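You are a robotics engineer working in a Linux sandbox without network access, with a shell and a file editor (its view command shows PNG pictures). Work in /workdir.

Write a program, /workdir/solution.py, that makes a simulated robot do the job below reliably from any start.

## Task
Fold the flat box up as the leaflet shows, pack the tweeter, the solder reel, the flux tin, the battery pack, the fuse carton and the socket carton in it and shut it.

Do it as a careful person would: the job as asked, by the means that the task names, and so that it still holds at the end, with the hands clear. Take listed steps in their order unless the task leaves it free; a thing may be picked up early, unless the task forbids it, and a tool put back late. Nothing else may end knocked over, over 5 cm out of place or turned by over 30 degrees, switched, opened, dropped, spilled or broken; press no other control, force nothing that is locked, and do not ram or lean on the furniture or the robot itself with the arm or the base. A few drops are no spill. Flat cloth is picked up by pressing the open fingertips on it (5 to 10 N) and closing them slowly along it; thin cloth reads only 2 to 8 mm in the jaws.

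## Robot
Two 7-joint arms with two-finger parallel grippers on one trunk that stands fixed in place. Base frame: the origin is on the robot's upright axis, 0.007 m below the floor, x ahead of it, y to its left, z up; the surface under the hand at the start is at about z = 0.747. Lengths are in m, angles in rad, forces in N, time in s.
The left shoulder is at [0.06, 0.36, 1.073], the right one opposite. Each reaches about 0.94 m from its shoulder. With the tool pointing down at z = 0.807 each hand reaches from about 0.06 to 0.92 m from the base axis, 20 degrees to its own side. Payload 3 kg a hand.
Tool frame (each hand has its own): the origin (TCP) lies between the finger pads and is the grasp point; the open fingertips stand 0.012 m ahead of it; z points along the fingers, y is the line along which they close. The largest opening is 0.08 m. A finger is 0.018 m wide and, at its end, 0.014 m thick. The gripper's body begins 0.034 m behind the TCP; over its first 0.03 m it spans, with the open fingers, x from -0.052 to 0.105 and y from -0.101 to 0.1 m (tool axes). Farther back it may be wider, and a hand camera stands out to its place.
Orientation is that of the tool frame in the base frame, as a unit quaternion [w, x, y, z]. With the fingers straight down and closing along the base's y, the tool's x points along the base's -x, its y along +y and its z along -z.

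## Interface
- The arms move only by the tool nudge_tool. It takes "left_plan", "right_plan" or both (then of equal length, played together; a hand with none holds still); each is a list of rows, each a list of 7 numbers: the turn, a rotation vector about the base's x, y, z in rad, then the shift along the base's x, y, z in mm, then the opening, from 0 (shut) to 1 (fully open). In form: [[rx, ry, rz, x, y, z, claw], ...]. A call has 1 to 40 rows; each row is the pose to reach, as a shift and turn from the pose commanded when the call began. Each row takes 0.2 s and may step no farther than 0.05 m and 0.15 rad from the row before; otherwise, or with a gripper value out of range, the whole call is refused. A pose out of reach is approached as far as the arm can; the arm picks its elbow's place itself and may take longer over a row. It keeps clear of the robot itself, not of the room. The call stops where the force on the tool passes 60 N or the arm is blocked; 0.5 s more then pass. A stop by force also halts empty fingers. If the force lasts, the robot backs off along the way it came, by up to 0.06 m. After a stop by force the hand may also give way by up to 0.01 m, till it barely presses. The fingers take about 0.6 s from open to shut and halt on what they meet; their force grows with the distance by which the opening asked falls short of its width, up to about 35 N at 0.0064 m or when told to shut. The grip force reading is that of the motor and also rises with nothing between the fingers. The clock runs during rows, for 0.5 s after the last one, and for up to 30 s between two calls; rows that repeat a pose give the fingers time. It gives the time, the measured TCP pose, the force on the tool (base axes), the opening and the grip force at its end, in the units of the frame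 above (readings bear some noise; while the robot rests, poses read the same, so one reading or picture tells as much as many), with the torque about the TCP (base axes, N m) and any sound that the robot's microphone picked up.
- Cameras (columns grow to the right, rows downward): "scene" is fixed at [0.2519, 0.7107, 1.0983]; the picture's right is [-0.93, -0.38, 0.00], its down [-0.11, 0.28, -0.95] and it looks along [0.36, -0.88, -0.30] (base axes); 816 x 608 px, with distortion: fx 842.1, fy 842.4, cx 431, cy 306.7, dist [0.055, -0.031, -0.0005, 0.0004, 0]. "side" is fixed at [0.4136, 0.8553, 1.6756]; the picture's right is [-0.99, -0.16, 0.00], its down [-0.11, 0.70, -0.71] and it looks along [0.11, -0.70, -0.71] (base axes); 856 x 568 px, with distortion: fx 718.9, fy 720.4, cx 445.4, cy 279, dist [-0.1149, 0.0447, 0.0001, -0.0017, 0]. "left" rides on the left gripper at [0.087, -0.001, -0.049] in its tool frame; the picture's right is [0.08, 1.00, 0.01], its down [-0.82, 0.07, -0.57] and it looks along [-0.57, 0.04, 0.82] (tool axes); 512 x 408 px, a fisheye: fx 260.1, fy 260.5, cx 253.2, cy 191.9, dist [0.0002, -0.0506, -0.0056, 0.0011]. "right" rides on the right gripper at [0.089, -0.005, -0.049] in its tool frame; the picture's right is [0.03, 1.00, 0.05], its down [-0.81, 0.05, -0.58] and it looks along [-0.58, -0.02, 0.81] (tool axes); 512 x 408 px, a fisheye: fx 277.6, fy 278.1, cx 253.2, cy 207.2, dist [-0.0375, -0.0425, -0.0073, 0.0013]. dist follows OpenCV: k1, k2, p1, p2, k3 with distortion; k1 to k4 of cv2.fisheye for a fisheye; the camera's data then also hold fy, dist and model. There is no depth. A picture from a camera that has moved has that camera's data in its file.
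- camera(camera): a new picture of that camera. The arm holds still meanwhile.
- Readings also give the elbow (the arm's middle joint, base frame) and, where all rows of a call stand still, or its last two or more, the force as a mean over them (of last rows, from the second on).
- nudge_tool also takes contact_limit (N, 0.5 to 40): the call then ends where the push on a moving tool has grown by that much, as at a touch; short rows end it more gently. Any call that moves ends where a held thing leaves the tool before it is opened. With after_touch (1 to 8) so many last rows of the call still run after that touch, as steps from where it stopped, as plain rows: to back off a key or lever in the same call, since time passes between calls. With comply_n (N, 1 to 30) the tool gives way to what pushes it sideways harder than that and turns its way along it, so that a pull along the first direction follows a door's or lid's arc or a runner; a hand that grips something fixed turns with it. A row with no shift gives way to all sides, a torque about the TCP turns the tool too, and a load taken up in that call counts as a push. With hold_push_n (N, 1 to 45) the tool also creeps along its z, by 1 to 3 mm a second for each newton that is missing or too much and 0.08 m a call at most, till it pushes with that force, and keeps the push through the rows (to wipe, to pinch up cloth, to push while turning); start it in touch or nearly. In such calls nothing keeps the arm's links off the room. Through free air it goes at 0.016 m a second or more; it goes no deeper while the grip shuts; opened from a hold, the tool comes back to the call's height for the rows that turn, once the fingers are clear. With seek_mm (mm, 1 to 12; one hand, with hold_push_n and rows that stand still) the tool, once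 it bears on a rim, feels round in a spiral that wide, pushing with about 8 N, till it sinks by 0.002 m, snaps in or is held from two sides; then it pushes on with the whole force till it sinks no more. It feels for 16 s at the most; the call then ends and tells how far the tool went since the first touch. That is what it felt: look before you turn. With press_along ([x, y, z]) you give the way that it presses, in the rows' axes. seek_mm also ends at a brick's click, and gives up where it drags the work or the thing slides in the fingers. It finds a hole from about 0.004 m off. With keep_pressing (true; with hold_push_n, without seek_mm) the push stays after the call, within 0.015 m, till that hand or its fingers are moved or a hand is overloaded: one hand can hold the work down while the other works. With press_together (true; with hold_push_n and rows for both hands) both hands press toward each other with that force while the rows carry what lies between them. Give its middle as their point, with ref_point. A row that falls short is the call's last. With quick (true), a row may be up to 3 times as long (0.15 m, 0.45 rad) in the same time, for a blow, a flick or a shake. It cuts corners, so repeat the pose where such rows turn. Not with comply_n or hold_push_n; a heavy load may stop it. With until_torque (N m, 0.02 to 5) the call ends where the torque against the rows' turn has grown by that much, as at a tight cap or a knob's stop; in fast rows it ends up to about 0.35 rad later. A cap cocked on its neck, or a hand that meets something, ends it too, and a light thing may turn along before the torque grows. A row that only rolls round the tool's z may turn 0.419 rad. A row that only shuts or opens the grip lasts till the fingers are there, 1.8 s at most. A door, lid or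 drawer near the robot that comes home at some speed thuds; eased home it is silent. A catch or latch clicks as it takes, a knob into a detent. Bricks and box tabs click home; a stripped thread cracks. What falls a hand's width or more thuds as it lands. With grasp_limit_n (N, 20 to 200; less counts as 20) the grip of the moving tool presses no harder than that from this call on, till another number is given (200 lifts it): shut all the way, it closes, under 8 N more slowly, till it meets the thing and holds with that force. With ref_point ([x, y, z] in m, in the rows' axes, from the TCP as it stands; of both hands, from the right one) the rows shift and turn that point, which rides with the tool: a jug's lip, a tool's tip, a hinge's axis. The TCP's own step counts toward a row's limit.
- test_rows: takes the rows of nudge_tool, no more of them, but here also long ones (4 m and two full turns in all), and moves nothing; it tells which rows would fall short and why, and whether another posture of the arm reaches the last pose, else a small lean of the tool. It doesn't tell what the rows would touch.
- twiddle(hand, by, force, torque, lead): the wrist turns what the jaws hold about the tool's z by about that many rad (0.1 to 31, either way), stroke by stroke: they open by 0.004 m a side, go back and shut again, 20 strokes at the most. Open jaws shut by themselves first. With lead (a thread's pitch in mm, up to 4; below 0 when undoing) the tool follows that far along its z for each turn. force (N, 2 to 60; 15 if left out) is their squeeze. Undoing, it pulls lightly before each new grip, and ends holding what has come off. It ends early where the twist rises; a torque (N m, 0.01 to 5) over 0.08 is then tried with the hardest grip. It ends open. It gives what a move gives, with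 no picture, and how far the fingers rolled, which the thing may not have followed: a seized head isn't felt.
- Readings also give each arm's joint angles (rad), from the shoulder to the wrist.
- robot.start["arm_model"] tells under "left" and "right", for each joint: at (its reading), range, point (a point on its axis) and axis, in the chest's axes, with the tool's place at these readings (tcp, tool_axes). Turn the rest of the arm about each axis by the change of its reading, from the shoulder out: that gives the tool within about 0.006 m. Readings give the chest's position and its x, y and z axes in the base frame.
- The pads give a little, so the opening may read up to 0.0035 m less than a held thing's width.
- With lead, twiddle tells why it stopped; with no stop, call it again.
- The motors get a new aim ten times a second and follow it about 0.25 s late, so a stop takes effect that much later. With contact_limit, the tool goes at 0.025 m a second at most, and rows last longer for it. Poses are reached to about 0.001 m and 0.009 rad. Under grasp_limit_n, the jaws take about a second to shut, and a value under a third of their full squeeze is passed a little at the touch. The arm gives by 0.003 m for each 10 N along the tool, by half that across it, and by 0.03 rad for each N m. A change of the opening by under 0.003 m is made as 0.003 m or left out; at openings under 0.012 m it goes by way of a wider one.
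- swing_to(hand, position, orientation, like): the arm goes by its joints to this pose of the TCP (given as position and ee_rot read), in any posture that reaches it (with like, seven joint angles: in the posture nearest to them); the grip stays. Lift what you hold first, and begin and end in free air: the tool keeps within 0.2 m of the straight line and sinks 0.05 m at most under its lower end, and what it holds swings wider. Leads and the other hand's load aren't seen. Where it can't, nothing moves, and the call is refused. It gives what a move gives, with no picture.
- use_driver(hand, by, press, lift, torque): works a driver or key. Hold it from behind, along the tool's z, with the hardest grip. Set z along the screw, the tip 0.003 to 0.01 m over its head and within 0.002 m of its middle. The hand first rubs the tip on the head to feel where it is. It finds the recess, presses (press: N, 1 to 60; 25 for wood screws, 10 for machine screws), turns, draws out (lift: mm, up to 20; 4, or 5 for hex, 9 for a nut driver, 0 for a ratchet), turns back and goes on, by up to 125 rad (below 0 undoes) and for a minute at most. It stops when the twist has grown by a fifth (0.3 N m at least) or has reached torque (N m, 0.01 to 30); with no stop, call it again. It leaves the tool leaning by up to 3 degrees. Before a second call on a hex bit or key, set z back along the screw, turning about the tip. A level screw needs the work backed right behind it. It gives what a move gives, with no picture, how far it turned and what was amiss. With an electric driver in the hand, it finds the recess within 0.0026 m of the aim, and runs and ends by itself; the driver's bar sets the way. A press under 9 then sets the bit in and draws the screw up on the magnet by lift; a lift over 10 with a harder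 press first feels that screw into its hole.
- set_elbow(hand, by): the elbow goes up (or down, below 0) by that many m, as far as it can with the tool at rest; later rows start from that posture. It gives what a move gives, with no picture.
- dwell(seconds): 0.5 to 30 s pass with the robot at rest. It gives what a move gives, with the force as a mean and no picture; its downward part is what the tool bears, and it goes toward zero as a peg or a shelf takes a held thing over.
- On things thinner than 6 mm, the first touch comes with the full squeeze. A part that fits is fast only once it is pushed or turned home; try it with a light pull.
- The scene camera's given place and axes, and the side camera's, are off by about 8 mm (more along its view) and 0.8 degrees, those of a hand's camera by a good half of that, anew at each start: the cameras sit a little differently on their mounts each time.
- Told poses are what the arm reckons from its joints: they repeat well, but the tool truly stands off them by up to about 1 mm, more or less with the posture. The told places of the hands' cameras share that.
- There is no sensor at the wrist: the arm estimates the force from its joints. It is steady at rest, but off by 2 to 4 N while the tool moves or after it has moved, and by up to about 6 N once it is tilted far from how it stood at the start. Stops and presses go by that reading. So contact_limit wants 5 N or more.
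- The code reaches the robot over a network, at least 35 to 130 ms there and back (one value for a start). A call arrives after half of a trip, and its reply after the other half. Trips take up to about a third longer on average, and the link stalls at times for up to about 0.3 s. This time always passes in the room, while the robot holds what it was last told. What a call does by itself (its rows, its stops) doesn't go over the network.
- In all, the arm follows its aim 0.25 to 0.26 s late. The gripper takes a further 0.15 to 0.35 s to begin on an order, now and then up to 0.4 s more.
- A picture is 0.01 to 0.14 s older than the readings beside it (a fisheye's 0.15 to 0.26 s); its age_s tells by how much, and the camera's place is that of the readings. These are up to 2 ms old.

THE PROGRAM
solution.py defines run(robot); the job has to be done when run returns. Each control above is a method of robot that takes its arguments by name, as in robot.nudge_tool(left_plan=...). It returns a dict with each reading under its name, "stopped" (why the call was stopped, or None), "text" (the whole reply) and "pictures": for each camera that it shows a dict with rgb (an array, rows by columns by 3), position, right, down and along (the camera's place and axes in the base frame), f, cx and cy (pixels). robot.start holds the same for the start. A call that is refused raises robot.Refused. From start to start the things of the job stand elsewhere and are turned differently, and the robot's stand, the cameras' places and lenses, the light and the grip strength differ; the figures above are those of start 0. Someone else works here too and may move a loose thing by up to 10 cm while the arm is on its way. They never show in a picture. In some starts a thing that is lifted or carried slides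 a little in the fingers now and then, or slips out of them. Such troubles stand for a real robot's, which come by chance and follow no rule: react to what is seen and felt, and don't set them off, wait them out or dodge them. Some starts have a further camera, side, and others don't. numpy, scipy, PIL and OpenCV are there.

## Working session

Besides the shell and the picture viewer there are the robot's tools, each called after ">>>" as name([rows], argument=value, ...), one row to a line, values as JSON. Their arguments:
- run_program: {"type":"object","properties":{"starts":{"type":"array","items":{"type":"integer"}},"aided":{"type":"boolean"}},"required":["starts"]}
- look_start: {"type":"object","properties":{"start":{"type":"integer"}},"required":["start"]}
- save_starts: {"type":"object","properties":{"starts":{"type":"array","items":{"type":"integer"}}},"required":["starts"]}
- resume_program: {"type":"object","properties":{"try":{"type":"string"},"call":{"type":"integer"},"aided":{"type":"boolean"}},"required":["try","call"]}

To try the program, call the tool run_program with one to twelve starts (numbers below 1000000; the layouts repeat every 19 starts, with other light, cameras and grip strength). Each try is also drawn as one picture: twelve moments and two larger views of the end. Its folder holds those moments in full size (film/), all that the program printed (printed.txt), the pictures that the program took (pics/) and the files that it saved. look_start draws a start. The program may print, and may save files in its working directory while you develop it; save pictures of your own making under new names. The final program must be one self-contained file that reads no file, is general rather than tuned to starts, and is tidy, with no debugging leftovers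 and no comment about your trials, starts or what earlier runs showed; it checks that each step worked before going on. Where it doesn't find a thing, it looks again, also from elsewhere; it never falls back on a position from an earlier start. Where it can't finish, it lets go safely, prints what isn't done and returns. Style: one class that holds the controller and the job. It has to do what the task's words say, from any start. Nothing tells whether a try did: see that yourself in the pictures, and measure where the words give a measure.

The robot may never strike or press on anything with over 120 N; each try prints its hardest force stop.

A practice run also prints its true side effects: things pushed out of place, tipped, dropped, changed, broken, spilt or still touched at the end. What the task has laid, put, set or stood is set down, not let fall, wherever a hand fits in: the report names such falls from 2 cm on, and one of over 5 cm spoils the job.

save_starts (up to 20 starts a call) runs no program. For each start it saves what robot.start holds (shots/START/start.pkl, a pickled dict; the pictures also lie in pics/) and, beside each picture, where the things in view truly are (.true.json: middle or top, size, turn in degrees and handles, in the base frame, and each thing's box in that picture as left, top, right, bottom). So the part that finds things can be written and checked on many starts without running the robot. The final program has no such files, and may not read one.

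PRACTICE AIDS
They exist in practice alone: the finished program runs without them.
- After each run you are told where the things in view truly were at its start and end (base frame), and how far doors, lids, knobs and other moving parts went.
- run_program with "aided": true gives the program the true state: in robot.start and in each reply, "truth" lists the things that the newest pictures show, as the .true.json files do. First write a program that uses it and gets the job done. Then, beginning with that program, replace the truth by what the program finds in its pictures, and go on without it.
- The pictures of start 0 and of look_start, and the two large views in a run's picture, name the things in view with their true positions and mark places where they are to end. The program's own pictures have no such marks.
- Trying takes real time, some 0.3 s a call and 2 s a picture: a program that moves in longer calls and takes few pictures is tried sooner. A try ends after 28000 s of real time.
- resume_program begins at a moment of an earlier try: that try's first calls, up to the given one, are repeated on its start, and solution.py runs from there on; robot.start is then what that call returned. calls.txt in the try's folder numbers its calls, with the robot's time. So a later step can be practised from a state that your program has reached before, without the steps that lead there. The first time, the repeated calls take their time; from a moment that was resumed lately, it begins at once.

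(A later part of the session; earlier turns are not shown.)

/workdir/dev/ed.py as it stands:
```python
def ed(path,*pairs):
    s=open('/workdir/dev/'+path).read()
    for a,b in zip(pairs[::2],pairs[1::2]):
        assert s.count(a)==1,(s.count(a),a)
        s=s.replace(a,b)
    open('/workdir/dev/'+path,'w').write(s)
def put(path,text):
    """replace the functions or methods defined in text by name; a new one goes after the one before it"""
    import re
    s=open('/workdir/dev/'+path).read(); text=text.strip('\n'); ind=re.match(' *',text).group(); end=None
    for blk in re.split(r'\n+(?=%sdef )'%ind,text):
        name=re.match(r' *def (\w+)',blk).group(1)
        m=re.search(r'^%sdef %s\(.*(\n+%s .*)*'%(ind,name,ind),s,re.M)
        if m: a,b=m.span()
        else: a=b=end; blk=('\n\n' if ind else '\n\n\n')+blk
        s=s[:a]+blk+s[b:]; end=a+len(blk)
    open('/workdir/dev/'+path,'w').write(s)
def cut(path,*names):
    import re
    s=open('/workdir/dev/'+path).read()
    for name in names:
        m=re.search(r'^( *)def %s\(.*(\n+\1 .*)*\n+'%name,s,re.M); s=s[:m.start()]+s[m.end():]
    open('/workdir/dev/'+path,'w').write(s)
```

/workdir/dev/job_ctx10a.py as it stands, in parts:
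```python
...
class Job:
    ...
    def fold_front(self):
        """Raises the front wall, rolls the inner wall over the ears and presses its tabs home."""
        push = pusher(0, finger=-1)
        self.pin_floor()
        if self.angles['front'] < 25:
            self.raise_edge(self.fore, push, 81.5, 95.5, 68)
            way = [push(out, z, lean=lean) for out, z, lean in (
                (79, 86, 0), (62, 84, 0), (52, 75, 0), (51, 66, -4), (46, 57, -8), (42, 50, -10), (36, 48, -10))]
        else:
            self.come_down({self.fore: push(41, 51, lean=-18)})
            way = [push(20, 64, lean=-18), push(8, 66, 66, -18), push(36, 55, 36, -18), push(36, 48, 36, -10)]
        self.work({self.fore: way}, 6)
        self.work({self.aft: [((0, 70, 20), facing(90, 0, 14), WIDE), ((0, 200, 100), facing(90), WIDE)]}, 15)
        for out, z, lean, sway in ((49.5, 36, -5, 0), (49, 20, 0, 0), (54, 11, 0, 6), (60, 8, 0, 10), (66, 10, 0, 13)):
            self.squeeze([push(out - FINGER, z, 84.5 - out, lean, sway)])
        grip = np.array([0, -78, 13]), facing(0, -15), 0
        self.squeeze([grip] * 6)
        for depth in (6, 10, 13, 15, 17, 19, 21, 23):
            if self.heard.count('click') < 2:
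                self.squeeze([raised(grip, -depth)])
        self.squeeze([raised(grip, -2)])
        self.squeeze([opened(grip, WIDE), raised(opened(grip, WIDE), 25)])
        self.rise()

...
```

```bash
cd /workdir/dev; sed -n 1,430p job.py
```

```text
from geo import *


# ---------------------------------------------------------------- poses of a hand
# A pose is (the place between the fingertips, the tool's axes, the opening).

TIP = 12.0  # from the TCP to the fingertips
FINGER = 13.5  # from a finger's pad to its back
NARROW, WIDE = 22, 80
SHOULDERS = {'left': np.array([60, 360, 0]), 'right': np.array([60, -360, 0])}
ELBOW_Y = {'left': 480, 'right': -340}

# sway and twist of a finger whose corners take turns to bite an edge and to raise it
WALK = [(0, 10), (10, 10), (10, 0), (10, -10), (-10, -10), (-10, 0), (-10, 10), (0, 10)]


def facing(heading, lean_x=0, lean_y=0):
    """Tool axes with the fingers down: where the camera's side heads, and how the hand leans toward x and y."""
    return turn(Y, lean_x) @ turn(X, -lean_y) @ turn(Z, heading) @ np.diag([1.0, -1, -1])


def pose_to_base(frame, pose):
    tip, tool, gap = pose
    axes = axes_of(frame)
    return to_base(frame, tip), axes @ tool * [1, np.linalg.det(axes), 1], gap


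def raised(pose, by):
    return pose[0] + by * Z, *pose[1:]


def opened(pose, gap):
    return *pose[:2], gap


def turn_between(a, b):
    return Rotation.from_matrix(b[1] @ a[1].T).as_rotvec()


def blend(a, b, share):
    return a[0] + (b[0] - a[0]) * share, turn(turn_between(a, b), np.degrees(share)) @ a[1], a[2] + (b[2] - a[2]) * share


def tcp_of(pose):
    return pose[0] - TIP * pose[1][:, 2]


def pusher(heading, through=(0, 0, 0), finger=1, usual_sway=0):
    """Poses that set one finger's back against the box, by its distance out from a point and its height."""
    upright = facing(heading)
    along, inward = upright[:, 0], finger * upright[:, 1]

    def pose(out, z, gap=WIDE, lean=0, sway=usual_sway, twist=0):
        tool = turn(np.cross(along, inward), twist) @ turn(np.cross(Z, inward), lean) @ turn(np.cross(along, Z), sway) @ upright
        return through - out * inward + z * Z - finger * (FINGER + gap / 2) * tool[:, 1], tool, gap

    return pose


def on_face(crease, radius, angle):
    """Distance out and height of a point on the outer face of a panel that is folded by this angle."""
    return crease + radius * cosd(angle) + CARD / 2 * sind(angle), radius * sind(angle) + CARD / 2 * (1 - cosd(angle))


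def on_lid(back, lid, along, inside):
    """y and z of a point that rides on the lid."""
    slope = back + lid
    return (81.5 + 45 * cosd(back) + along * cosd(slope) - inside * sind(slope),
            CARD / 2 + 45 * sind(back) + along * sind(slope) + inside * cosd(slope))


def on_front_wall(tilt=0):
    """A grip on the front wall that tilts the box over its front edge."""
    return -83 * Y + turn(X, tilt) @ [0, 5, 22], turn(X, tilt) @ facing(0), 0


def pushing(y, z, lean, x=0):
    """The fingertips push along y at this place, while the hand leans away."""
    tool = facing(90 * np.sign(lean), 0, lean)
    return np.array([x, y, z]) + 9 * tool[:, 0], tool, WIDE


def at_lid_end(slope, length, depth):
    """A finger bears the lid's end at this slope. It must not drag downward, which would bend the lid and not the back wall."""
    lid, slant = np.interp(slope, (0, 60, 117), (0, 24, 35)), min(18, 90 - slope)
    y, z = on_lid(slope - lid, lid, length, -CARD / 2)
    return pushing(y - 3 - depth * sind(slant), max(z - depth * cosd(slant), 10), 18, -100)


def at_near_wing(out, back, lid):
    """A finger's back holds the near wing in."""
    tool = turn(Z, -20) @ facing(-90, np.interp(back + lid, (100, 150), (25, 16)))
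    return np.array([out, *on_lid(back, lid, 122, 20)]) - tool @ [9, FINGER + WIDE / 2, 0], tool, WIDE


def astride_far_wing(out, back, lid, along=122, slant=15):
    """One pad holds the far wing in, while the other fingertip bears on the lid."""
    rise = min(90, 180 - back - lid)
    across = np.array([cosd(slant), sind(slant) * sind(rise), sind(slant) * cosd(rise)])
    down = unit(across * across[2] - Z)
    tool = np.column_stack([np.cross(across, down), across, down])
    bearing = np.array([WIDE * cosd(slant) - out, *on_lid(back, lid, along, -CARD / 2)])
    return bearing + tool @ [9, -WIDE / 2, 0], tool, WIDE


def on_top(lid, along=55):
    """A fingertip holds the lid down at this bend."""
    return astride_far_wing(105, 90, lid, along, 0)


def room(obstacles, pose):
    """How far the hand stays from the obstacles, which are given by points on their tops."""
    tip, tool, gap = pose
    near = obstacles[(np.linalg.norm((obstacles - tip)[:, :2], axis=1) < 180) & (obstacles[:, 2] > tip[2] - .5)]
    points = (np.concatenate([np.minimum(near, [np.inf, np.inf, tip[2] + up]) for up in (15, 55, 130)]) - tip) @ tool
    points[:, 1] = abs(points[:, 1])
    blocks = [((-9, gap / 2, -46), (9, gap / 2 + FINGER, 0)), ((-10, gap / 2, -46), (10, gap / 2 + 28, -28)),
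              ((-32, 0, -300), (32, 101, -46)), ((-55, 0, -300), (114, 35, -46))]
    return min(np.linalg.norm(points - np.clip(points, *block), axis=1).min(initial=99) for block in blocks)


def arm_points(model, joints):
    """Three points that ride on the tool, and the elbow, for these joint angles."""
    points = np.array(model['tcp']) + np.eye(3) / 5
    for k in range(6, -1, -1):
        pivot = np.array(model['point'][k])
        points = (np.array([*points, *[pivot] * (k == 3)]) - pivot) @ turn(model['axis'][k], np.degrees(joints[k] - model['at'][k])).T + pivot
    return 1000 * points


def from_shoulder(hand, points):
    """How far these points lie from a shoulder, seen from above, and the heading back to it."""
    x, y, _ = np.moveaxis(SHOULDERS[hand] - points[..., :3], -1, 0)
    return np.hypot(x, y), np.degrees(np.arctan2(y, x))


def rim_of(frame, size):
    """Points round the top of a part, which is a disc where its length and width agree."""
    ring = np.array([[cosd(a), sind(a), 2] for a in range(0, 360, 15)])
    if size[0] != size[1]:
        ring[:, :2] /= abs(ring[:, :2]).max(1, keepdims=True)
    return to_base(frame, ring * size / 2)


# half width, least y and greatest y of the room that box and fingers need on the bench, and the hands above it
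MOVING_ZONES = [(145, -180, 322), (15, -234, 376)]
FOLDING_ZONES = MOVING_ZONES + [(200, -50, 50), (190, 170, 270)], [(272, -70, 70), (260, 150, 290), (60, -330, 470)]
SHUTTING_ZONES = [(150, -90, 330)], [(200, -150, 420)]


def within(zones, frame, points, margin):
    x, y, _ = np.moveaxis(to_frame(frame, points), -1, 0)
    return np.any([np.hypot(np.maximum(abs(x) - half, 0), y - np.clip(y, low, high)) < margin
                   for half, low, high in zones], axis=0)


# the angles between which creases come to rest
UPRIGHT = dict.fromkeys(('side+', 'side-'), (68, 100))
LATCHED = {**dict.fromkeys(('front', 'side+', 'side-'), (70, 110)), **dict.fromkeys(('top', 'inner', 'front ear+', 'front ear-'), (40, 140))}
SHUT = dict.fromkeys(('back', 'lid', 'flap', 'wing+', 'wing-'), (80, 100))

ATTEMPTS = 7
IN_REACH = np.array([600, 0, 740, 180.0])  # the middle of the region that is searched for the blank
ROUGH_SIZE = np.array([56, 56, 23])  # holds any part, however it is turned
# where each part is to lie in the box, and the heading that keeps the fingers clear of the ears there
SLOTS = {'tweeter': (0, 42, 0), 'solder reel': (-50, 40, -35), 'flux tin': (50, 40, 35),
         'battery pack': (0, -22, 0), 'fuse carton': (59, -22, 0), 'socket carton': (-59, -22, 0)}


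class Job:
    """Folds the box, packs it and shuts it. Lengths are in mm and angles in degrees.

    In the box's frame, y points to the lid and x to the robot. The fore hand is the one at the front wall,
    the aft hand the one at the lid. A step that goes wrong raises RuntimeError.
    """

    def __init__(self, robot):
        self.robot, self.reply, self.arms = robot, robot.start, robot.start['arm_model']
        self.aim = {hand: self.measured(hand) for hand in HANDS}
        self.heard, self.made, self.lid_height = '', False, np.inf
        self.seats = {hand: np.zeros(6) for hand in HANDS}
        self.whites = {hand: np.ones(3) for hand in HANDS}
        self.fore, self.aft = HANDS
        self.box = IN_REACH.copy()
        self.station = self.bench = self.wood = self.heights = None
        self.angles = dict.fromkeys(PANELS, 0.0)
        self.views, self.parts, self.at_hand = [], {}, {}

    # ------------------------------------------------------------ controller

    def measured(self, hand):
        w, *xyz = self.reply[hand + '_ee_rot']
        tool = Rotation.from_quat([*xyz, w]).as_matrix()
        return 1000 * np.array(self.reply[hand + '_position']) + TIP * tool[:, 2], tool, 1000 * self.reply[hand + '_finger_gap']

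    def move(self, ways, step=40, **options):
        """Takes the hands, in time with each other, through their poses in the base frame; step is a row's length."""
        rows, last, self.views = [], self.aim, []
        for k in range(max(map(len, ways.values()))):
            goal = {hand: way[min(k, len(way) - 1)] for hand, way in ways.items()}
            count = max(max(np.linalg.norm(goal[hand][0] - last[hand][0]) / step,
                            np.linalg.norm(turn_between(last[hand], goal[hand])) / .145) for hand in ways)
            rows += [{hand: blend(last[hand], goal[hand], share) for hand in ways}
                     for share in np.linspace(0, 1, int(count - 1e-6) + 2)[1:]]
            last = goal
        for first in range(0, len(rows), 40):
            part = rows[first:first + 40]
            plans = {hand + '_plan': [np.r_[turn_between(self.aim[hand], row[hand]), tcp_of(row[hand]) - tcp_of(self.aim[hand]),
                                            np.clip(row[hand][2] / WIDE, 0, 1)].tolist() for row in part] for hand in ways}
            self.reply = self.robot.nudge_tool(**plans, **options)
            self.aim.update(part[-1])
            self.heard += ''.join(line for line in self.reply['text'].splitlines() if line.startswith('heard'))
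            if self.reply['stopped'] or 'out of reach' in self.reply['text']:
                self.aim = {hand: opened(self.measured(hand), self.aim[hand][2]) for hand in HANDS}
                raise RuntimeError(self.reply['stopped'] or 'out of reach')

    def work(self, ways, step=40, **options):
        """As move, with the poses in the box's frame."""
        self.move({hand: [pose_to_base(self.box, pose) for pose in way] for hand, way in ways.items()}, step, **options)

    def lower(self, poses):
        """Lowers the hands to their poses, feeling for anything in the way."""
        self.move({hand: [raised(pose, 28)] for hand, pose in poses.items()}, 11)
        self.move({hand: [pose] for hand, pose in poses.items()}, 5, contact_limit=12)

    def hover(self, poses):
        """Brings the hands over their poses, clear of the work."""
        self.move({hand: [raised(pose, self.box[2] + 95 - pose[0][2])] for hand, pose in poses.items()})
        for hand in poses:
            self.tuck_elbow(hand)

    def come_down(self, poses):
        """Brings the hands from above to these poses in the box's frame."""
        poses = {hand: pose_to_base(self.box, pose) for hand, pose in poses.items()}
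        self.hover(poses)
        self.lower(poses)

    def rise(self):
        """Lets go and lifts both hands straight up, clear of the work."""
        self.move({hand: [raised(opened(pose, min(self.measured(hand)[2] + 10, WIDE)), by)
                          for by in (0, 0, 0, max(self.box[2] + 110 - pose[0][2], 0))]
                   for hand, pose in self.aim.items()}, 12, grasp_limit_n=200)

    def spread(self, hand):
        self.move({hand: [opened(self.aim[hand], WIDE)] * 6})

    def tuck_elbow(self, hand):
        """In free air, brings an elbow back to where it keeps off the other arm and the wall; in stages, lest the hand stray."""
        def misfit(angles):
            *points, elbow = arm_points(self.arms[hand], angles)
            return np.r_[(points - held).ravel(), (elbow[1] - ELBOW_Y[hand]) / 100, (angles - plain)[:5:2]]

        joints = np.array(self.reply[hand + '_joint angles'])
        held, plain = arm_points(self.arms[hand], joints)[:3], np.array([.2, .4, .1, 2.2, 0, .6, joints[6]])
        goal = least_squares(misfit, plain, ftol=1e-3).x
        *xyz, w = Rotation.from_matrix(self.aim[hand][1]).as_quat().tolist()
        for like in np.linspace(joints, goal, int(abs(goal - joints).max() / .45 + 1.35))[1:]:
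            self.reply = self.robot.swing_to(hand=hand, position=(tcp_of(self.aim[hand]) / 1000).tolist(),
                                             orientation=[w, *xyz], like=like.tolist())

    def wait(self, seconds):
        self.reply = self.robot.dwell(seconds=seconds)

    def achieve(self, task, step, *arguments):
        """Repeats a step, which looks before it acts, till it finds that nothing is left for it to do."""
        for _ in range(ATTEMPTS):
            try:
                if step(*arguments):
                    return
            except (RuntimeError, ValueError, self.robot.Refused) as setback:
                print(f'Setback in {task}: {setback}')
                self.back_off()
        raise TimeoutError(task)

    def back_off(self):
        with suppress(RuntimeError, self.robot.Refused):
            self.rise()
        for hand in HANDS:
            with suppress(self.robot.Refused):
                self.tuck_elbow(hand)

    def look_from(self, poses):
        self.move({hand: [pose] * 3 for hand, pose in poses.items()})
        views = []
        for hand in poses:
            pose = self.measured(hand)
            picture = self.robot.camera(camera=hand)['pictures'][hand]
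            views.append({**make_view(picture, tcp_of(pose), *pose[1:], self.seats[hand]), 'white': self.whites[hand]})
        for hand in poses:
            self.tuck_elbow(hand)
        return views

    # ------------------------------------------------------------ finding things

    def look_around(self):
        views = []
        for x, y, z, heading, tilt in ((450, 300, 1070, 0, 15), (600, 270, 1050, 25, 20), (520, 170, 1020, -65, 5)):
            views += self.look_from({hand: (np.array([x, s * y, z]), turn(Z, s * heading) @ facing(180, tilt), WIDE)
                                     for hand, s in zip(HANDS, (1, -1))})
        return views

    def gauge_height(self):
        """Feels for the blank's top with both hands."""
        heights = []
        poses = {self.fore: (np.array([0, -115, 14]), facing(0), 0), self.aft: (np.array([-60, 200, 14]), facing(0), 0)}
        self.come_down(poses)
        for depth in range(3, 34, 3):
            self.work({hand: [raised(pose, -depth)] for hand, pose in poses.items()})
            for hand in list(poses):
                if self.measured(hand)[0][2] > self.aim[hand][0][2] + 2.5:
                    heights.append(self.measured(hand)[0][2] - CARD)
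                    del poses[hand]
            if not poses:
                self.box[2] = np.mean(heights)
                return self.rise()
        raise RuntimeError('the blank was not felt')

    def survey(self):
        """Finds the blank, which also serves to calibrate the cameras, and charts the bench."""
        views = self.look_around()
        self.box = find_box(views[2:], IN_REACH, self.angles, (220, 300), np.arange(-90, 270, 6))
        self.box = fit_box(views, self.box, self.angles, calibrate=True)[0]
        if agreement(views, self.box, self.angles) < .75:
            raise RuntimeError('the flat box was not found')
        self.fore, self.aft = HANDS if cosd(self.box[3]) < 0 else HANDS[::-1]
        self.gauge_height()
        self.box = fit_box(views, self.box, self.angles, calibrate=True, level=False, reaches=(6, 4, 3))[0]
        card = to_base(self.box, lattice(np.linspace(-80, 80, 9), np.linspace(-160, 260, 20), [CARD])[:, :, 0])
        for k, hand in enumerate(HANDS):
            self.whites[hand][:] = np.nanmedian([sample(view['rgb'], project(view, card)) for view in views[k::2]], axis=(0, 1, 2))
        self.wood, self.bench, self.heights = chart_bench(views, self.box)
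        self.spot_parts(views)
        for place, _ in self.parts.values():
            self.heights[(np.linalg.norm((CELLS - place[:3])[..., :2], axis=2) < 48) & (self.heights < TALL)] = 0
        self.views, self.station = views, self.work_place()
        return True

    def spot_parts(self, views, ruled_out=()):
        """Notes the rough places of the parts that were unknown or have been moved."""
        free = (morph(self.heights >= TALL, cv2.MORPH_DILATE, 9) == 0) & (to_frame(self.bench, CELLS)[..., 0] < -10)
        free &= (CELLS[..., 0] < 960) & (abs(CELLS[..., 1]) < 620)
        for place in ruled_out:
            free &= np.linalg.norm((CELLS - place[:3])[..., :2], axis=2) > 30
        for name, place in find_parts(views, self.wood, free, self.box[2]).items():
            if name not in self.parts or np.linalg.norm(self.parts[name][0][:3] - place) > 25:
                self.parts[name] = np.r_[place, 180], ROUGH_SIZE

    def inspect(self):
        """Looks at the box from both ends, for its place and for how far the fold at hand has got."""
        self.views = views = self.views or self.look_from(
            {self.fore: pose_to_base(self.box, ((min(20, self.box[0] - 495), -140, 220), facing(-60), WIDE)),
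             self.aft: pose_to_base(self.box, ((-45, 240, 240), facing(95), WIDE))})
        shapes = [{**self.angles, **{name: (1 - share) * self.angles[name] + share * np.mean(span) for name, span in self.at_hand.items()}}
                  for share in ((0, .5, .8, 1) if self.at_hand else (0,))]
        loose = list({*self.at_hand, *['lid'] * bool(self.angles['lid'])})
        for search in (False, True):
            frames = [find_box(views, self.box, shape, (128, 128), np.arange(-48, 49, 6)) if search else self.box for shape in shapes]
            for _ in range(2):
                frame, angles = max((fit_box(views, *guess, loose) for guess in zip(frames, shapes)), key=lambda fit: support(views, *fit).sum())
                frames = [frame] * len(shapes)
            if agreement(views, frame, angles) > (.5 if search else .75):
                self.box, self.angles = frame, angles
                return
        raise RuntimeError('the box was not found')

    def close_up(self, hand, place):
        """Looks down on this place from close by, with the other hand out of the way."""
        reach, home = from_shoulder(hand, place)
        tip = to_frame(self.bench, SHOULDERS[hand] - turn(Z, home)[:, 0] * np.clip(reach + 20, 300, 760))
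        tip = to_base(self.bench, [tip[0], min(tip[1], -135), 130])
        other = HANDS[hand == 'left']
        self.move({other: [(SHOULDERS[other] * .95 + [380, 0, self.box[2] + 250], facing(180), WIDE)],
                   hand: [(np.r_[self.aim[hand][0][:2], tip[2]], facing(180), WIDE)]})
        return self.look_from({hand: (tip, facing(home), WIDE)})[0]

    def refit(self, view, name, span):
        """Updates a part's frame and size, if it shows in this picture within the span of where it was."""
        others = [place for other, (place, _) in self.parts.items() if other != name]
        found = fit_part(view, name, self.parts[name][0], self.wood, others, span)
        if found:
            self.parts[name] = found
        return bool(found)

    def sight(self, name):
        """Finds a part exactly, and its neighbours: where it was, else in the box, else anywhere. Returns the hand that is over it."""
        ruled_out = []
        for _ in range(7):
            if name not in self.parts and len(ruled_out) == 1:
                self.parts[name] = self.box, ROUGH_SIZE
            if name not in self.parts:
                self.spot_parts(self.look_around(), ruled_out)
            if name in self.parts:
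                place = self.parts[name][0]
                hand = HANDS[int(place[1] < 0)]
                view = self.close_up(hand, place)
                if not self.refit(view, name, 135):
                    ruled_out.append(self.parts.pop(name)[0])
                elif np.linalg.norm(self.parts[name][0][:2] - place[:2]) < 25:
                    for other, (at, _) in self.parts.items():
                        if other != name and np.linalg.norm(at[:2] - place[:2]) < 110:
                            self.refit(view, other, 55)
                    return hand
        raise RuntimeError(f'the {name} was not found')

    def take(self, hand, name):
        """Grips a part where there is most room. Returns whether that grip is fit for packing."""
        place, size = self.parts[name]
        reach, home = from_shoulder(hand, place)
        lean = turn(turn(Z, home)[:, 1], np.interp(reach, (255, 305, 785, 865), (-14, 0, 0, 16)))
        tip = place[:3] + (1.5 if name == 'solder reel' else 5) * Z
        obstacles, grips = self.obstacles(name), []
        for by in range(0, 360, 10 if size[0] == size[1] else 90):
            swivel, width = abs((place[3] + by - home + 180) % 360 - 180), size[int(by % 180 == 0)]
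            tool = lean @ facing(place[3] + by)
            for slack in (22, 12) * bool(swivel < 100):
                grip = tip + max(abs(tool[2, 1]) * ((width + slack) / 2 + FINGER) - 4, 0) * Z, tool, width + slack
                merit = min(room(obstacles, grip), 12) + slack / 5 - swivel / 50 - 7 * (width > size[1])
                grips.append((merit, width, grip))
        _, width, grip = max(grips, key=lambda entry: entry[0])
        self.hover({hand: grip})
        self.lower({hand: grip})
        self.move({hand: [opened(grip, 0)] * 3}, grasp_limit_n=20)
        if abs(self.measured(hand)[2] + 1.5 - width) > 7:
            raise RuntimeError(f'the {name} was missed')
        return 298 < reach < 795 and width == size[1]

    def carry(self, hand, name, goal):
        """Takes the held part just over what lies between and sets it down, or back where it was if the goal is taken."""
        obstacles = self.obstacles(name)
        obstacles = obstacles[obstacles[:, 2] < self.box[2] + TALL]
```

```bash
cd /workdir/dev; sed -n 430,845p job.py
```

```text
        obstacles = obstacles[obstacles[:, 2] < self.box[2] + TALL]
        for end in (goal, self.aim[hand]):
            way = [blend(self.aim[hand], end, share) for share in np.linspace(0, 1, int(np.linalg.norm(end[0] - self.aim[hand][0]) / 25) + 2)]
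            apart = np.linalg.norm(obstacles[:, :2] - [[tip[:2]] for tip, _, _ in way], axis=2)
            levels = np.max(obstacles[:, 2] - .5 * np.maximum(apart - 55, 0), axis=1, initial=self.box[2] + 12) + 23
            way = [raised(pose, level - pose[0][2]) for pose, level in zip(way, levels)]
            try:
                self.move({hand: way[:1]}, 15)
                self.move({hand: way[1:]})
                self.lower({hand: end})
                break
            except RuntimeError as stop:
                print(f'Carrying the {name}: {stop}')
                if 'left the tool' in str(stop) or np.linalg.norm(self.aim[hand][0] - end[0]) < 10:
                    break
        self.parts[name] = np.r_[self.aim[hand][0][:2], self.box[2], 180], ROUGH_SIZE
        free = opened(self.aim[hand], self.measured(hand)[2] + 12)
        self.move({hand: [free] * 3 + [raised(free, 25)]}, 7, grasp_limit_n=200)
        self.move({hand: [raised(free, 90)]}, 20)

    def clear_away(self, name):
        def harmless():
            return name in self.parts and (self.stowed(name) or not self.in_the_way(self.parts[name][0][:3], 34))

        if not harmless():
            hand = self.sight(name)
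            if not harmless():
                self.take(hand, name)
                self.set_aside(hand, name)
                self.sight(name)
        return harmless()

    def obstacles(self, but):
        """Points on top of all that stands on the bench, but for one part."""
        return np.concatenate([(CELLS + np.multiply.outer(self.box[2] + self.heights, Z))[self.heights > 0],
                               to_base(self.box, folded(self.angles)[0] + CARD / 2 * Z),
                               *[rim_of(*part) for name, part in self.parts.items() if name != but]])

    # ------------------------------------------------------------ making room

    def clutter(self, frame, low, high):
        return within(low, frame, CELLS[self.heights > 0], 10).sum() + 5 * within(high, frame, CELLS[self.heights >= TALL], 1).sum()

    def work_place(self):
        """The frame in which both arms reach all round the blank: square to the bench, near its front edge.

        The depths on offer keep the near panels' edges well off the bench's edge, on which a fingertip would catch.
        """
        def frame(depth, y):
            edge = self.bench[0] - (y - self.bench[1]) * sind(self.bench[3]) / cosd(self.bench[3])
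            return np.array([edge + depth, y, self.box[2], self.box[3] + (self.bench[3] - self.box[3] + 90) % 180 - 90])

        def cost(place):
            reach = from_shoulder('right', to_base(place, [[-175, 0, 0], [-165, 214, 0]]))[0].max()
            return (abs(place[0] - 520) + abs(place[1] - (30 if self.fore == 'left' else -80)) + 4 * max(reach - 772, 0)
                    + self.clutter(place, *FOLDING_ZONES))

        return min((frame(depth, y) for depth in (190, 175, 160, 112, 100, 88) for y in range(-150, 111, 10)), key=cost)

    def in_the_way(self, points, margin):
        swept = [within(MOVING_ZONES, frame, points, margin) for frame in np.linspace(self.box, self.station, 12)]
        return within(FOLDING_ZONES[0], self.station, points, margin) | np.any(swept, axis=0)

    def set_aside(self, hand, name):
        """Sets the held part down on the nearest bare wood that is out of the way and leaves room to grip it."""
        taken = np.zeros(self.heights.shape, bool)
        cells = np.int32(np.round((self.obstacles(name) - CELLS[0, 0])[:, :2] / CELL))
        taken[tuple(np.clip(cells, 0, np.array(taken.shape) - 1).T)] = True
        reach, home = from_shoulder(hand, CELLS)
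        spare = np.min([CELL * ndimage.distance_transform_edt(~taken) - 62,
                        CELL * ndimage.distance_transform_edt(self.heights < TALL) - 130,
                        -to_frame(self.bench, CELLS)[..., 0] - 55, 760 - reach, reach - 300], axis=0)
        tip, tool, _ = self.aim[hand]
        cost = np.linalg.norm((CELLS - tip)[..., :2], axis=2) - 30 * np.minimum(spare, 0) + 1e4 * self.in_the_way(CELLS, 44)
        best = np.unravel_index(cost.argmin(), cost.shape)
        pitch = np.degrees(np.arcsin(tool[2, 0]))
        self.carry(hand, name, (CELLS[best] + tip[2] * Z, turn(Z, home[best]) @ facing(0, -pitch), 0))

    def slide_box(self):
        """Slides the box to its station: by the front wall once that stands, before that between a finger at each end."""
        def beside(off, z):
            return {hand: pusher(0, finger=np.sign(y))(abs(y) + off, z, NARROW, 4, sways[hand]) for hand, y in ends.items()}

        self.inspect()
        if (abs(self.box - self.station) < [8, 15, 9, 3]).all():
            return True
        for name in PARTS:
            self.achieve(f'moving the {name} aside', self.clear_away, name)
        self.inspect()
        if self.angles['front'] > 60:
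            hold = {self.fore: on_front_wall()}
            self.grip_front_wall()
        else:
            ends = {self.fore: -177, self.aft: 319}
            sways = {hand: np.interp(from_shoulder(hand, to_base(self.box, y * Y))[0], (280, 400, 700), (16, 0, -10)) for hand, y in ends.items()}
            hold = beside(-2.5, 1)
            self.come_down(beside(8, 5))
            self.work({hand: [beside(8, 1)[hand], hold[hand]] for hand in HANDS}, 4)
        frames = np.linspace(self.box, self.station, 21)
        self.move({hand: [pose_to_base(frame, pose) for frame in frames] for hand, pose in hold.items()}, 10)
        self.box = frames[-1]
        if self.aft in hold:
            self.work({hand: [beside(13, 2)[hand]] for hand in HANDS})
        self.rise()

    def move_back(self):
        """Moves the packed box to where a hand has room to lean toward the robot."""
        self.station = min((self.station + [by, 0, 0, 0] for by in (0, *range(20, 130, 10))),
                           key=lambda place: abs(place[0] - 560) + self.clutter(place, *SHUTTING_ZONES))
        return self.slide_box()

    # ------------------------------------------------------------ folding

    def pin(self, hand, pose, force=20):
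        """Holds the box down, with fingertips that touch it in this pose."""
        self.come_down({hand: raised(pose, 5)})
        unloaded = self.reply[hand + '_contact_force'][2]
        self.work({hand: [raised(pose, -9)]}, 4)
        missing = force + unloaded - self.reply[hand + '_contact_force'][2]
        if missing > 3:
            self.work({hand: [raised(pose, -9 - min(missing / 1.7, 8))]}, 4)

    def crease(self, spans, fold, *arguments):
        """Makes a fold, till its creases are seen to rest within these spans."""
        self.inspect()
        made, self.made = self.made, False
        if made and all(low < self.angles[name] < high for name, (low, high) in spans.items()):
            self.at_hand = {}
            return True
        self.keep_station()
        self.at_hand = spans
        fold(*arguments)
        self.made = True

    def keep_station(self):
        self.inspect()
        if (abs(self.box - self.station) > [25, 40, 9, 9]).any():
            self.achieve('moving the box within reach', self.slide_box)

    def raise_edge(self, hand, pose, crease, length, top=48, tilt=3):
        """Walks a flat panel's edge up the back of a finger, and swings the panel up by it.

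        Short panels need a firm push, which is gauged by how far the arm flexes.
        """
        edge, flex = crease + length, np.clip(280 / length, 3, 5.5)
        bite = 2 * flex
        self.come_down({hand: pose(edge + 8, 4, NARROW)})
        self.work({hand: [pose(edge + 8, -1, NARROW, 4, 0), pose(edge - 6, -1, NARROW, 4, 0), pose(edge - 6, 2, NARROW, 0, 0)]}, 4)
        for _ in range(3 if length < 50 else 2):
            self.work({hand: [pose(edge - bite + abs(twist) / 10, 2, NARROW, sway=sway + tilt, twist=twist) for sway, twist in WALK]})
            bite += np.clip(2 * (flex - np.linalg.norm((self.measured(hand)[0] - self.aim[hand][0])[:2])), 0, flex / 2)
        arc = [pose(crease + length * cosd(angle) - np.interp(angle, (20, 48), (bite, 7.5)),
                    max(2, length * sind(angle) - 6 - length / 45), NARROW, sway=0)
               for angle in (0, 14, *range(20, top, 10), top)]
        self.work({hand: arc}, max(3, length / 14))

    def side_pusher(self, hand, y, stagger=0, swivel=0):
        """The left hand takes the near side and the right hand the far one; they lean apart, for their wrists to pass."""
        mirror, s = (1 if each == 'left' else -1 for each in (self.fore, hand))
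        return pusher(mirror * (swivel - 90 * s), (y - mirror * s * stagger) * Y, mirror, -13)

    def fold_side(self, s, y, crease, length):
        """Folds up a side wall or a wing with one hand, while the other holds the blank down across from it."""
        hand, other = HANDS[::s]
        push, hold = self.side_pusher(hand, y, 28), self.side_pusher(other, y, 48, 20)(52, CARD + 1, lean=2.5)
        ready = {each: [self.side_pusher(each, y, 70)(135 - gap / 2, 90, gap)] for each, gap in ((hand, NARROW), (other, WIDE))}
        self.work(ready)
        for each in HANDS:
            self.tuck_elbow(each)
        self.pin(other, hold, 28)
        self.raise_edge(hand, push, crease, length, tilt=-3)
        self.spread(hand)
        self.work({hand: [push(crease + 33, length - 14, NARROW)] * 3}, 8)
        self.work({hand: [push(crease + 35, 55, NARROW)] + ready[hand], other: [raised(hold, 55)] + ready[other]}, 20)

    def set_sides(self):
        """Bends both side walls far over, so that they spring back upright."""
        push = {hand: self.side_pusher(hand, 0) for hand in HANDS}
        self.come_down({hand: pose(139, 25, NARROW) for hand, pose in push.items()})
        self.work({hand: [pose(120, 26, NARROW), pose(88, 26)] for hand, pose in push.items()}, 5)
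        self.work({hand: [pose(*on_face(96.5, 36, angle), lean=-6) for angle in (135, 144, 153)] for hand, pose in push.items()}, 5)
        self.wait(4)
        self.work({hand: [pose(76, 52, lean=-6), pose(90, 95)] for hand, pose in push.items()}, 10)

    def pin_floor(self):
        self.pin(self.aft, (np.array([0, 60, CARD + 2]), facing(90, 0, 14), WIDE))

    def pin_front_wall(self, x):
        self.pin(self.fore, (np.array([x, -78, 50]), facing(-90, 0, -14), WIDE))

    def grip_front_wall(self):
        self.come_down({self.fore: opened(on_front_wall(), 30)})
        self.work({self.fore: [on_front_wall()] * 4}, grasp_limit_n=25)
        if not 5 < self.measured(self.fore)[2] < 14:
            raise RuntimeError('the front wall was missed')

    def fold_ear(self, name, top):
        """Swings an ear in with the shut fingers, far enough that it springs back square."""
        s, end, _ = np.sign(CREASES[name][0])
        hand = self.fore if end < 0 else self.aft
        hinge = np.array([s * (98.5 - 1.5 * end), end * 78.4, 24])

        def pose(angle, off=0):
            along, behind = np.array([-s * sind(angle), end * cosd(angle), 0]), np.array([s * cosd(angle), end * sind(angle), 0])
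            off += 4.5 + 11 * abs(cosd(angle)) + 6 * abs(sind(angle))
            return hinge + 42 * along + off * behind, facing(90 * end, 0, 10 * end), 0

        self.keep_station()
        if end < 0:
            self.pin_floor()
        else:
            self.pin_front_wall(-20 * s)
        self.come_down({hand: pose(0, 8)})
        self.work({hand: [pose(angle) for angle in np.linspace(0, top, 11)]}, 12)
        self.wait(4)
        self.work({hand: [pose(angle) for angle in np.linspace(top, 70, 5)] + [raised(pose(70), 60)]}, 20)
        self.rise()
        view, = self.look_from({hand: pose_to_base(self.box, ((60 * s, 100 * end, 135), facing(90 * end, 0, 10 * end), WIDE))})
        self.angles[name] = ear_angle(view, self.box, self.angles, name)
        return self.angles[name] > top / 2

    def lock_front(self):
        """The front wall is locked once it is seen to stand and both of its tabs have been heard to click."""
        return self.crease(LATCHED, self.fold_front) and self.heard.count('click') > 1

    def fold_front(self):
        """Raises the front wall, rolls the inner wall over the ears and presses its tabs home."""
        push = pusher(0, finger=-1)
        self.pin_floor()
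        if self.angles['front'] < 25:
            self.raise_edge(self.fore, push, 81.5, 95.5, 68)
            way = [push(out, z, lean=lean) for out, z, lean in (
                (84, 70, -6), (70, 67, -6), (59, 61, -3), (51, 53, 0), (45, 47, 0), (36, 46, -10))]
        else:
            self.come_down({self.fore: push(41, 51, lean=-18)})
            way = [push(20, 64, lean=-18), push(8, 66, 66, -18), push(36, 55, 36, -18), push(36, 48, 36, -10)]
        self.work({self.fore: way}, 6)
        self.work({self.aft: [((0, 70, 20), facing(90, 0, 14), WIDE), ((0, 200, 100), facing(90), WIDE)]}, 15)
        for out, z, lean, sway in ((49.5, 36, -5, 0), (49, 20, 0, 0), (54, 11, 0, 6), (60, 8, 0, 10), (66, 10, 0, 13)):
            self.squeeze([push(out - FINGER, z, 84.5 - out, lean, sway)])
        grip = np.array([0, -78, 13]), facing(0, -15), 0
        for gap in (10, 11, 10):
            if self.heard.count('click') < 2:
                self.squeeze([grip] * 6)
                self.squeeze([opened(grip, gap)] * 6)
                for depth in (6, 10, 13, 15, 17, 19, 21, 23):
                    if self.heard.count('click') < 2:
                        self.squeeze([raised(opened(grip, gap), -depth)])
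                self.squeeze([opened(grip, gap)])
        self.squeeze([opened(grip, WIDE), raised(opened(grip, WIDE), 25)])
        self.rise()

    def squeeze(self, way):
        """Moves the fore hand slowly about the double wall, whose giving way reads as a lost grip."""
        for _ in range(3):
            try:
                return self.work({self.fore: way}, 4)
            except RuntimeError as stop:
                if 'left the tool' not in str(stop):
                    raise

    def fold_back(self):
        """Raises the back wall. The box is tilted for a moment, for a finger to get under the flat lid's end."""
        arc = [at_lid_end(slope, 192.5, 31 - slope / 8) for slope in range(27, 118, 9)]
        self.grip_front_wall()
        self.come_down({self.aft: pushing(330, 57, 18, -100)})
        self.work({self.fore: [on_front_wall(tilt) for tilt in range(0, 15, 2)]})
        self.work({self.aft: [pushing(295, 57, 18, -100)]}, 10)
        self.work({self.fore: [on_front_wall(tilt) for tilt in range(14, -1, -2)] + [raised(on_front_wall(), -4)]})
        self.work({self.aft: arc}, 12)
        self.work({self.aft: arc[:1:-1] + [raised(arc[2], 100)]}, 20)
        self.rise()

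    def lay_out_lid(self):
        """Lays the lid on the bench again, for its wings and flap."""
        push = pusher(0, -45 * X)
        arc = [push(radius * cosd(angle) - 25.5, CARD + radius * sind(angle)) for angle, radius in (
            (80, 212), (65, 208), (50, 200), (35, 192), (20, 190), (8, 190), (2, 190))]
        self.work({self.aft: [push(10, 255)]})
        self.pin_front_wall(0)
        self.work({self.aft: arc}, 20)
        self.work({self.aft: [push(164.5, 1)]}, 4)
        self.wait(4)
        self.work({self.aft: arc[-2:2:-1]}, 20)
        self.rise()

    def fold_flap(self):
        """Bends the lid's flap far over, so that it springs back square."""
        push, hold = pusher(0, -35 * X), (np.array([-10, 150, CARD + 2]), facing(-90, 0, -12), WIDE)
        self.work({self.aft: [push(327, 120, NARROW)]})
        self.tuck_elbow(self.aft)
        self.pin(self.fore, hold)
        self.raise_edge(self.aft, push, 279.6, 39.4)
        self.spread(self.aft)
        arc = [push(*on_face(279.6, 31, angle)) for angle in (70, 90, 110, 125, 140, 150)]
        self.work({self.aft: [push(292, 22), *arc]}, 4)
        self.work({self.fore: [raised(hold, 20), ((-10, 120, 90), *hold[1:]), ((0, -40, 90), *hold[1:])]}, 15)
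        self.work({self.aft: [push(*on_face(279.6, 31, 164))]}, 3)
        self.wait(4)
        self.work({self.aft: arc[::-1] + [push(305, 80)]}, 8)

    # ------------------------------------------------------------ packing and shutting

    def stowed(self, name):
        """Whether a part was last seen on the box's floor, clear of the other parts and of the slots yet to be filled."""
        places = {part: to_frame(self.box, place[:3])[:2] for part, (place, _) in self.parts.items()}
        inside = {part: place for part, place in places.items() if (abs(place) < [85, 66]).all()}
        return name in inside and all(np.linalg.norm(inside[name] - inside.get(other, SLOTS[other][:2])) > (33 if other in inside else 43)
                                      for other in PARTS if other != name)

    def stow(self, name):
        hand = self.sight(name)
        if self.stowed(name):
            return True
        if self.take(hand, name):
            x, y, heading = SLOTS[name]
            z = self.aim[hand][0][2] - self.box[2] + CARD
            self.carry(hand, name, pose_to_base(self.box, ((x, y, z), facing(heading), 0)))
        else:
            self.set_aside(hand, name)

    def pack(self):
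        """Packs the parts that are not seen in the box."""
        view = self.close_up(self.fore, self.box)
        missing = [name for name in PARTS if not (self.stowed(name) and self.refit(view, name, 55) and self.stowed(name))]
        for name in missing:
            self.inspect()
            self.achieve(f'packing the {name}', self.stow, name)
        return not missing

    def shut(self):
        """Lowers the lid, with its wings and then its flap tucked in, till it lies level and hides the parts' colours."""
        self.inspect()
        floor = to_base(self.box, lattice(np.arange(-80, 81, 4), np.arange(-30, 61, 4), [18])[:, :, 0])
        if np.mean(np.ptp(np.nan_to_num(colours(self.views[0], floor)), axis=2) > .15) > .01:
            self.keep_station()
            self.tuck_wings()
        elif self.angles['back'] + self.angles['lid'] > 172 and self.lid_height < 52:
            return True
        else:
            self.work({self.aft: [raised(on_top(64), 80)]})
        self.tuck_flap()

    def tuck_wings(self):
        """Stands the lid up and swings it forward with both wings held in, till they lie between the side walls."""
        def both(*bends):
            return {self.fore: [at_near_wing(85, *bend) for bend in bends], self.aft: [astride_far_wing(85, *bend) for bend in bends]}

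        arc = [at_lid_end(slope, 154.6, 17 - slope / 24) for slope in range(0, 118, 9)]
        self.grip_front_wall()
        self.come_down({self.aft: pushing(300, 10, 18, -100)})
        self.work({self.fore: [raised(on_front_wall(), -4)]})
        self.work({self.aft: arc}, 12)
        self.angles, self.at_hand = {**self.angles, 'back': 50, 'lid': 25}, SHUT
        self.wait(4)
        self.work({self.aft: arc[:4:-1]}, 20)
        self.work({self.aft: [at_lid_end(slope, 154.6, 30) for slope in range(45, 91, 9)] + [astride_far_wing(122, 68, 30)]}, 12)
        free = opened(on_front_wall(), 30)
        self.work({self.fore: [free] * 4 + [raised(free, 50), ((0, -150, 110), facing(-90), WIDE)]}, 20, grasp_limit_n=200)
        self.tuck_elbow(self.fore)
        self.work({self.fore: [((150, -100, 120), facing(-100, 15), WIDE), at_near_wing(128, 74, 34)],
                   self.aft: [astride_far_wing(122, 68, 30), astride_far_wing(122, 74, 34)]})
        try:
            self.work(both((74, 34)), 4)
            self.work(both((92, 38), (92, 54), (90, 64)), 8)
        finally:
            apart = {self.fore: 45 * axes_of(self.box)[:, 0], self.aft: -30 * axes_of(self.box)[:, 0]}
            self.move({hand: [(tip + apart[hand], tool, gap)] for hand, (tip, tool, gap) in self.aim.items()}, 8)

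    def tuck_flap(self):
        """Guides the flap in behind the front wall, and presses the lid home."""
        self.work({self.aft: [on_top(64)]}, 10)
        self.move({self.fore: [raised(self.aim[self.fore], 50)]})
        self.work({self.fore: [pushing(-140, 135, -20)]})
        self.tuck_elbow(self.fore)
        self.work({self.fore: [pushing(-105, 82, -35), pushing(-64, 80, -35)]}, 8)
        self.work({self.fore: [pushing(-64, 61, -35)], self.aft: [on_top(75), on_top(81)]}, 4)
        self.work({self.fore: [pushing(-100, 65, -35), pushing(-215, 110, -1)]}, 20)
        self.work({self.aft: [on_top(90), on_top(89, 122), on_top(92, 122)]}, 5)
        self.wait(4)
        self.lid_height = self.measured(self.aft)[0][2] - self.box[2]
        self.rise()

    # ------------------------------------------------------------ the job

    def steps(self):
        return [('finding the box', self.survey),
                ('moving the box within reach', self.slide_box),
                ('folding the near side', self.crease, {'side+': (33, 70)}, self.fold_side, 1, 0, 96.5, 45.5),
                ('folding the far side', self.crease, {'side-': (33, 70)}, self.fold_side, -1, 0, 96.5, 45.5),
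                ('setting the sides upright', self.crease, UPRIGHT, self.set_sides),
                ('folding the near front ear', self.fold_ear, 'front ear+', 138),
                ('folding the far front ear', self.fold_ear, 'front ear-', 138),
                ('locking the front wall', self.lock_front),
                ('folding the near back ear', self.fold_ear, 'back ear+', 157),
                ('folding the far back ear', self.fold_ear, 'back ear-', 157),
                ('raising the back wall', self.crease, {'back': (25, 70), 'lid': (-10, 45)}, self.fold_back),
                ('laying out the lid', self.crease, {'back': (-10, 16), 'lid': (-6, 22)}, self.lay_out_lid),
                ('folding the near wing', self.crease, {'wing+': (40, 72)}, self.fold_side, 1, 220, 92, 38),
                ('folding the far wing', self.crease, {'wing-': (40, 72)}, self.fold_side, -1, 220, 92, 38),
                ('folding the flap', self.crease, {'flap': (62, 125)}, self.fold_flap),
                ('packing the parts', self.pack),
                ('moving the box back', self.move_back),
                ('shutting the lid', self.shut)]

    def run(self):
        steps = self.steps()
        for k, step in enumerate(steps):
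            try:
                self.achieve(*step)
            except TimeoutError as failure:
                self.back_off()
                return print(f'Gave up {failure}. Not done:', ', '.join(task for task, *_ in steps[k:]))
        print('The box is folded, packed and shut.')
```

```bash
cd /workdir/dev; python - <<'E'
from ed import *
ed('job.py',"(84, 70, -6), (70, 67, -6), (59, 61, -3), (51, 53, 0), (45, 47, 0), (36, 46, -10)","(79, 86, 0), (62, 84, 0), (52, 75, 0), (51, 66, -4), (46, 57, -8), (42, 50, -10), (36, 48, -10)")
E
cat R; cat wrap.py; cat driver.py; cat S; ./R 074_start9/242:7:8 074_start11/189:7:8 074_start2/184:7:8; cat ../solution.py
```

```text
#!/bin/bash
# R state:first:last[:split] ...  -> resume script that picks the state by the robot's clock
cat > /workdir/solution.py <<EOF
import sys; sys.path.insert(0,'/workdir/dev')
from wrap import *
def run(robot):
    job.ATTEMPTS=3
    st,a,b,*sp=min((x.split(':') for x in '$*'.split()),key=lambda x:abs(pickle.load(open(f'/workdir/runs/{x[0]}.pkl','rb'))['reply']['clock']-robot.start['clock']))
    j=Dev(robot,st); j.split=int(sp[0]) if sp else 0
    try: j.go(int(a),int(b))
    except (RuntimeError,TimeoutError) as e: print(e)
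EOF
import sys,pickle,warnings,traceback; sys.path.insert(0,'/workdir/dev'); warnings.simplefilter('ignore')
import job
from job import *
np.set_printoptions(precision=1,suppress=True,linewidth=200)
NAMES={'front wall':'front','wall top':'top','inner wall':'inner','back wall':'back','lid':'lid','lid flap':'flap'}
for a,b in(('side','side'),('front ear','front ear'),('back ear','back ear'),('lid wing','wing')): NAMES['right '+a]=b+'+'; NAMES['left '+a]=b+'-'
SH=lambda n:''.join(w[0] for w in n.split())+(n[-1] if n[-1] in'+-' else n[1])
class Proxy:
    def __init__(s,r,n): s.r=r; s.n=n; s.start=r.start; s.Refused=r.Refused; s.T={}; s.age={}; s.eat(r.start)
    def eat(s,x):
        for t in x.get('truth',[]): s.T[t['name']]=t; s.age[t['name']]=s.n
    def __getattr__(s,k):
        def f(**a):
            x=getattr(s.r,k)(**a); s.n+=1; s.eat(x)
            if 'clock' in x:
                s.clock=x['clock']; g=sys._getframe(1)
                while g.f_code.co_name in('move','work','wait','squeeze'): g=g.f_back
                j=getattr(s,'job',None); ex=[l for l in x['text'].split('\n') if not l.startswith(('left_','right_','chest','clock','left joints','right joints','stops so far'))]
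                if ex and k!='swing_to': print('  !',s.n,g.f_code.co_name,[e[:90] for e in ex],file=open('rep.txt','a'))
                if j is not None and j.box is not None:
                    j.reply=x; t=f'{s.n} {s.clock:.0f}s {g.f_code.co_name}:{g.f_lineno}'
                    for h in HANDS:
                        if h+'_plan' in a or np.linalg.norm(x[h+'_contact_force'])>8: t+=f" {h[0]}{to_frame(j.box,j.measured(h)[0]).round()} f{(np.array(x[h+'_contact_force'])@axes_of(j.box)).round()} g{x[h+'_finger_gap']*1000:.0f}"
                    open('joints.txt','a').write(repr((s.n,g.f_code.co_name,[x[h+'_joint angles'] for h in HANDS],[x[h+'_elbow'] for h in HANDS]))+'\n')
                    open('log.txt','a').write(' '.join((t+' '+j.truth()).replace('. ',' ').replace('.]',']').split())+'\n')
            return x
        return f
class Dev(Job):
    def __init__(s,robot,state=None,call=None):
        n=0; robot.start.setdefault('arm_model',pickle.load(open('/workdir/shots/0/start.pkl','rb'))['arm_model'])
        if state: n=int(state.split('/')[1]); D=pickle.load(open(f'/workdir/runs/{state}.pkl','rb')); fresh='left_position' in robot.start; robot.start.update({} if fresh else D['reply'])
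        super().__init__(Proxy(robot,n)); s.robot.job=s; s.shown={}
        if state:
            s.__dict__.update(D); s.robot.T={**D['T'],**s.robot.T}; s.robot.clock=robot.start['clock']
            s.views=[{**v,'rgb':np.float32(v['rgb']),'grey':np.float32(v['rgb']).mean(2)} for v in s.views]
            if call: s.robot.n=call; s.reply=robot.start; s.aim={h:s.measured(h) for h in HANDS}
    def true_angles(s):
        A={NAMES[n[9:]]:t['now'] for n,t in s.robot.T.items() if 'now' in t and n[9:] in NAMES}
        T,age=s.robot.T,s.robot.age; L='flat box lid'
        if age.get(L,0)>age.get('flat box back wall',0):
            b=T['flat box']; _,y,z=to_frame(np.r_[np.array(b['centre'])*1000,b['yaw']],np.array(T[L]['centre'])*1000)
            A['back']=np.degrees(np.arctan2(z,y-80.5)-np.arctan2(76.5*sind(A['lid']),45+76.5*cosd(A['lid'])))
        return A if s.fore=='left' else {k.translate({43:45,45:43}):v for k,v in A.items()}
    def truth(s):
        b=s.robot.T.get('flat box')
        if not b: return ''
        return f"b{to_frame(s.box,np.array(b['centre'])*1000).round()} y{(b['yaw']-s.box[3]+180)%360-180:.0f} "+(f"t{b['tilt']} " if b['tilt'] else '')+' '.join(f'{SH(k)}={v:.0f}' for k,v in s.true_angles().items() if abs(v-s.shown.get(k,0))>1.5 and not s.shown.update({k:v}))
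    def save(s,pre=''):
        D={k:v for k,v in s.__dict__.items() if k!='robot'}; D['tangles']=s.true_angles(); D['T']=dict(s.robot.T)
        D['views']=[{**v,'rgb':np.float16(v['rgb']),'grey':None} for v in s.views]
        D['reply']={k:v for k,v in s.reply.items() if k!='pictures'}
        pickle.dump(D,open(f'{pre}{s.robot.n}.pkl','wb'))
    def work(s,ways,*a,**k):
        if not getattr(s,'split',0): return super().work(ways,*a,**k)
        for i in range(0,max(map(len,ways.values())),s.split): super().work({h:w[i:i+s.split] or w[-1:] for h,w in ways.items()},*a,**k)
    def go(s,first=0,last=99):
        for k,(task,*a) in list(enumerate(s.steps()))[first:last]:
            try: s.achieve(task,*a)
            finally: s.report(f'#{k}')
    def inspect(s,*a,**k):
        new=not s.views
        try: return super().inspect(*a,**k)
        finally:
            if new and s.views: s.save()
    def close_up(s,hand,place):
        v=super().close_up(hand,place); s.views=[v]; s.save('c'); s.views=[]; return v
    def report(s,tag):
        A=s.true_angles(); s.__dict__.setdefault('told',{})
        print(s.robot.n,f'{s.robot.clock:.0f}s',tag,'%.2f'%agreement(s.views,s.box,s.angles),' '.join(s.truth().split()),' '.join(f'{SH(k)}={v:.0f}/{s.angles[k]:.0f}' for k,v in A.items() if abs(v-s.told.get(k,0))>2.5 and not s.told.update({k:v})),file=open('rep.txt','a'))
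        s.save()
import sys; sys.path.insert(0,'/workdir/dev')
from wrap import *
def run(robot):
    j=Dev(robot)
    try:
        j.go(0,1); print(j.bench,j.station); j.go(1)
    except (RuntimeError,TimeoutError) as e: print(e)
#!/bin/bash
# short summary of runs
for d in /workdir/runs/$1*; do echo "== $(basename $d)"; sed 's/ b\[[^]]*\] y-\?[0-9]*//; s/stopped in row [0-9]* //; s/the force on the tool //; s/changed by as much.*/touch/; s/passed its limit at//; s/(the reading.*//; s/ hand)//; s/ [0-9]*s #/ #/' $d/rep.txt | tr -d "[]'" | tr -s ' ' | tr '\n' '|' ; echo; done
import sys; sys.path.insert(0,'/workdir/dev')
from wrap import *
def run(robot):
    job.ATTEMPTS=3
    st,a,b,*sp=min((x.split(':') for x in '074_start9/242:7:8 074_start11/189:7:8 074_start2/184:7:8'.split()),key=lambda x:abs(pickle.load(open(f'/workdir/runs/{x[0]}.pkl','rb'))['reply']['clock']-robot.start['clock']))
    j=Dev(robot,st); j.split=int(sp[0]) if sp else 0
    try: j.go(int(a),int(b))
    except (RuntimeError,TimeoutError) as e: print(e)
```

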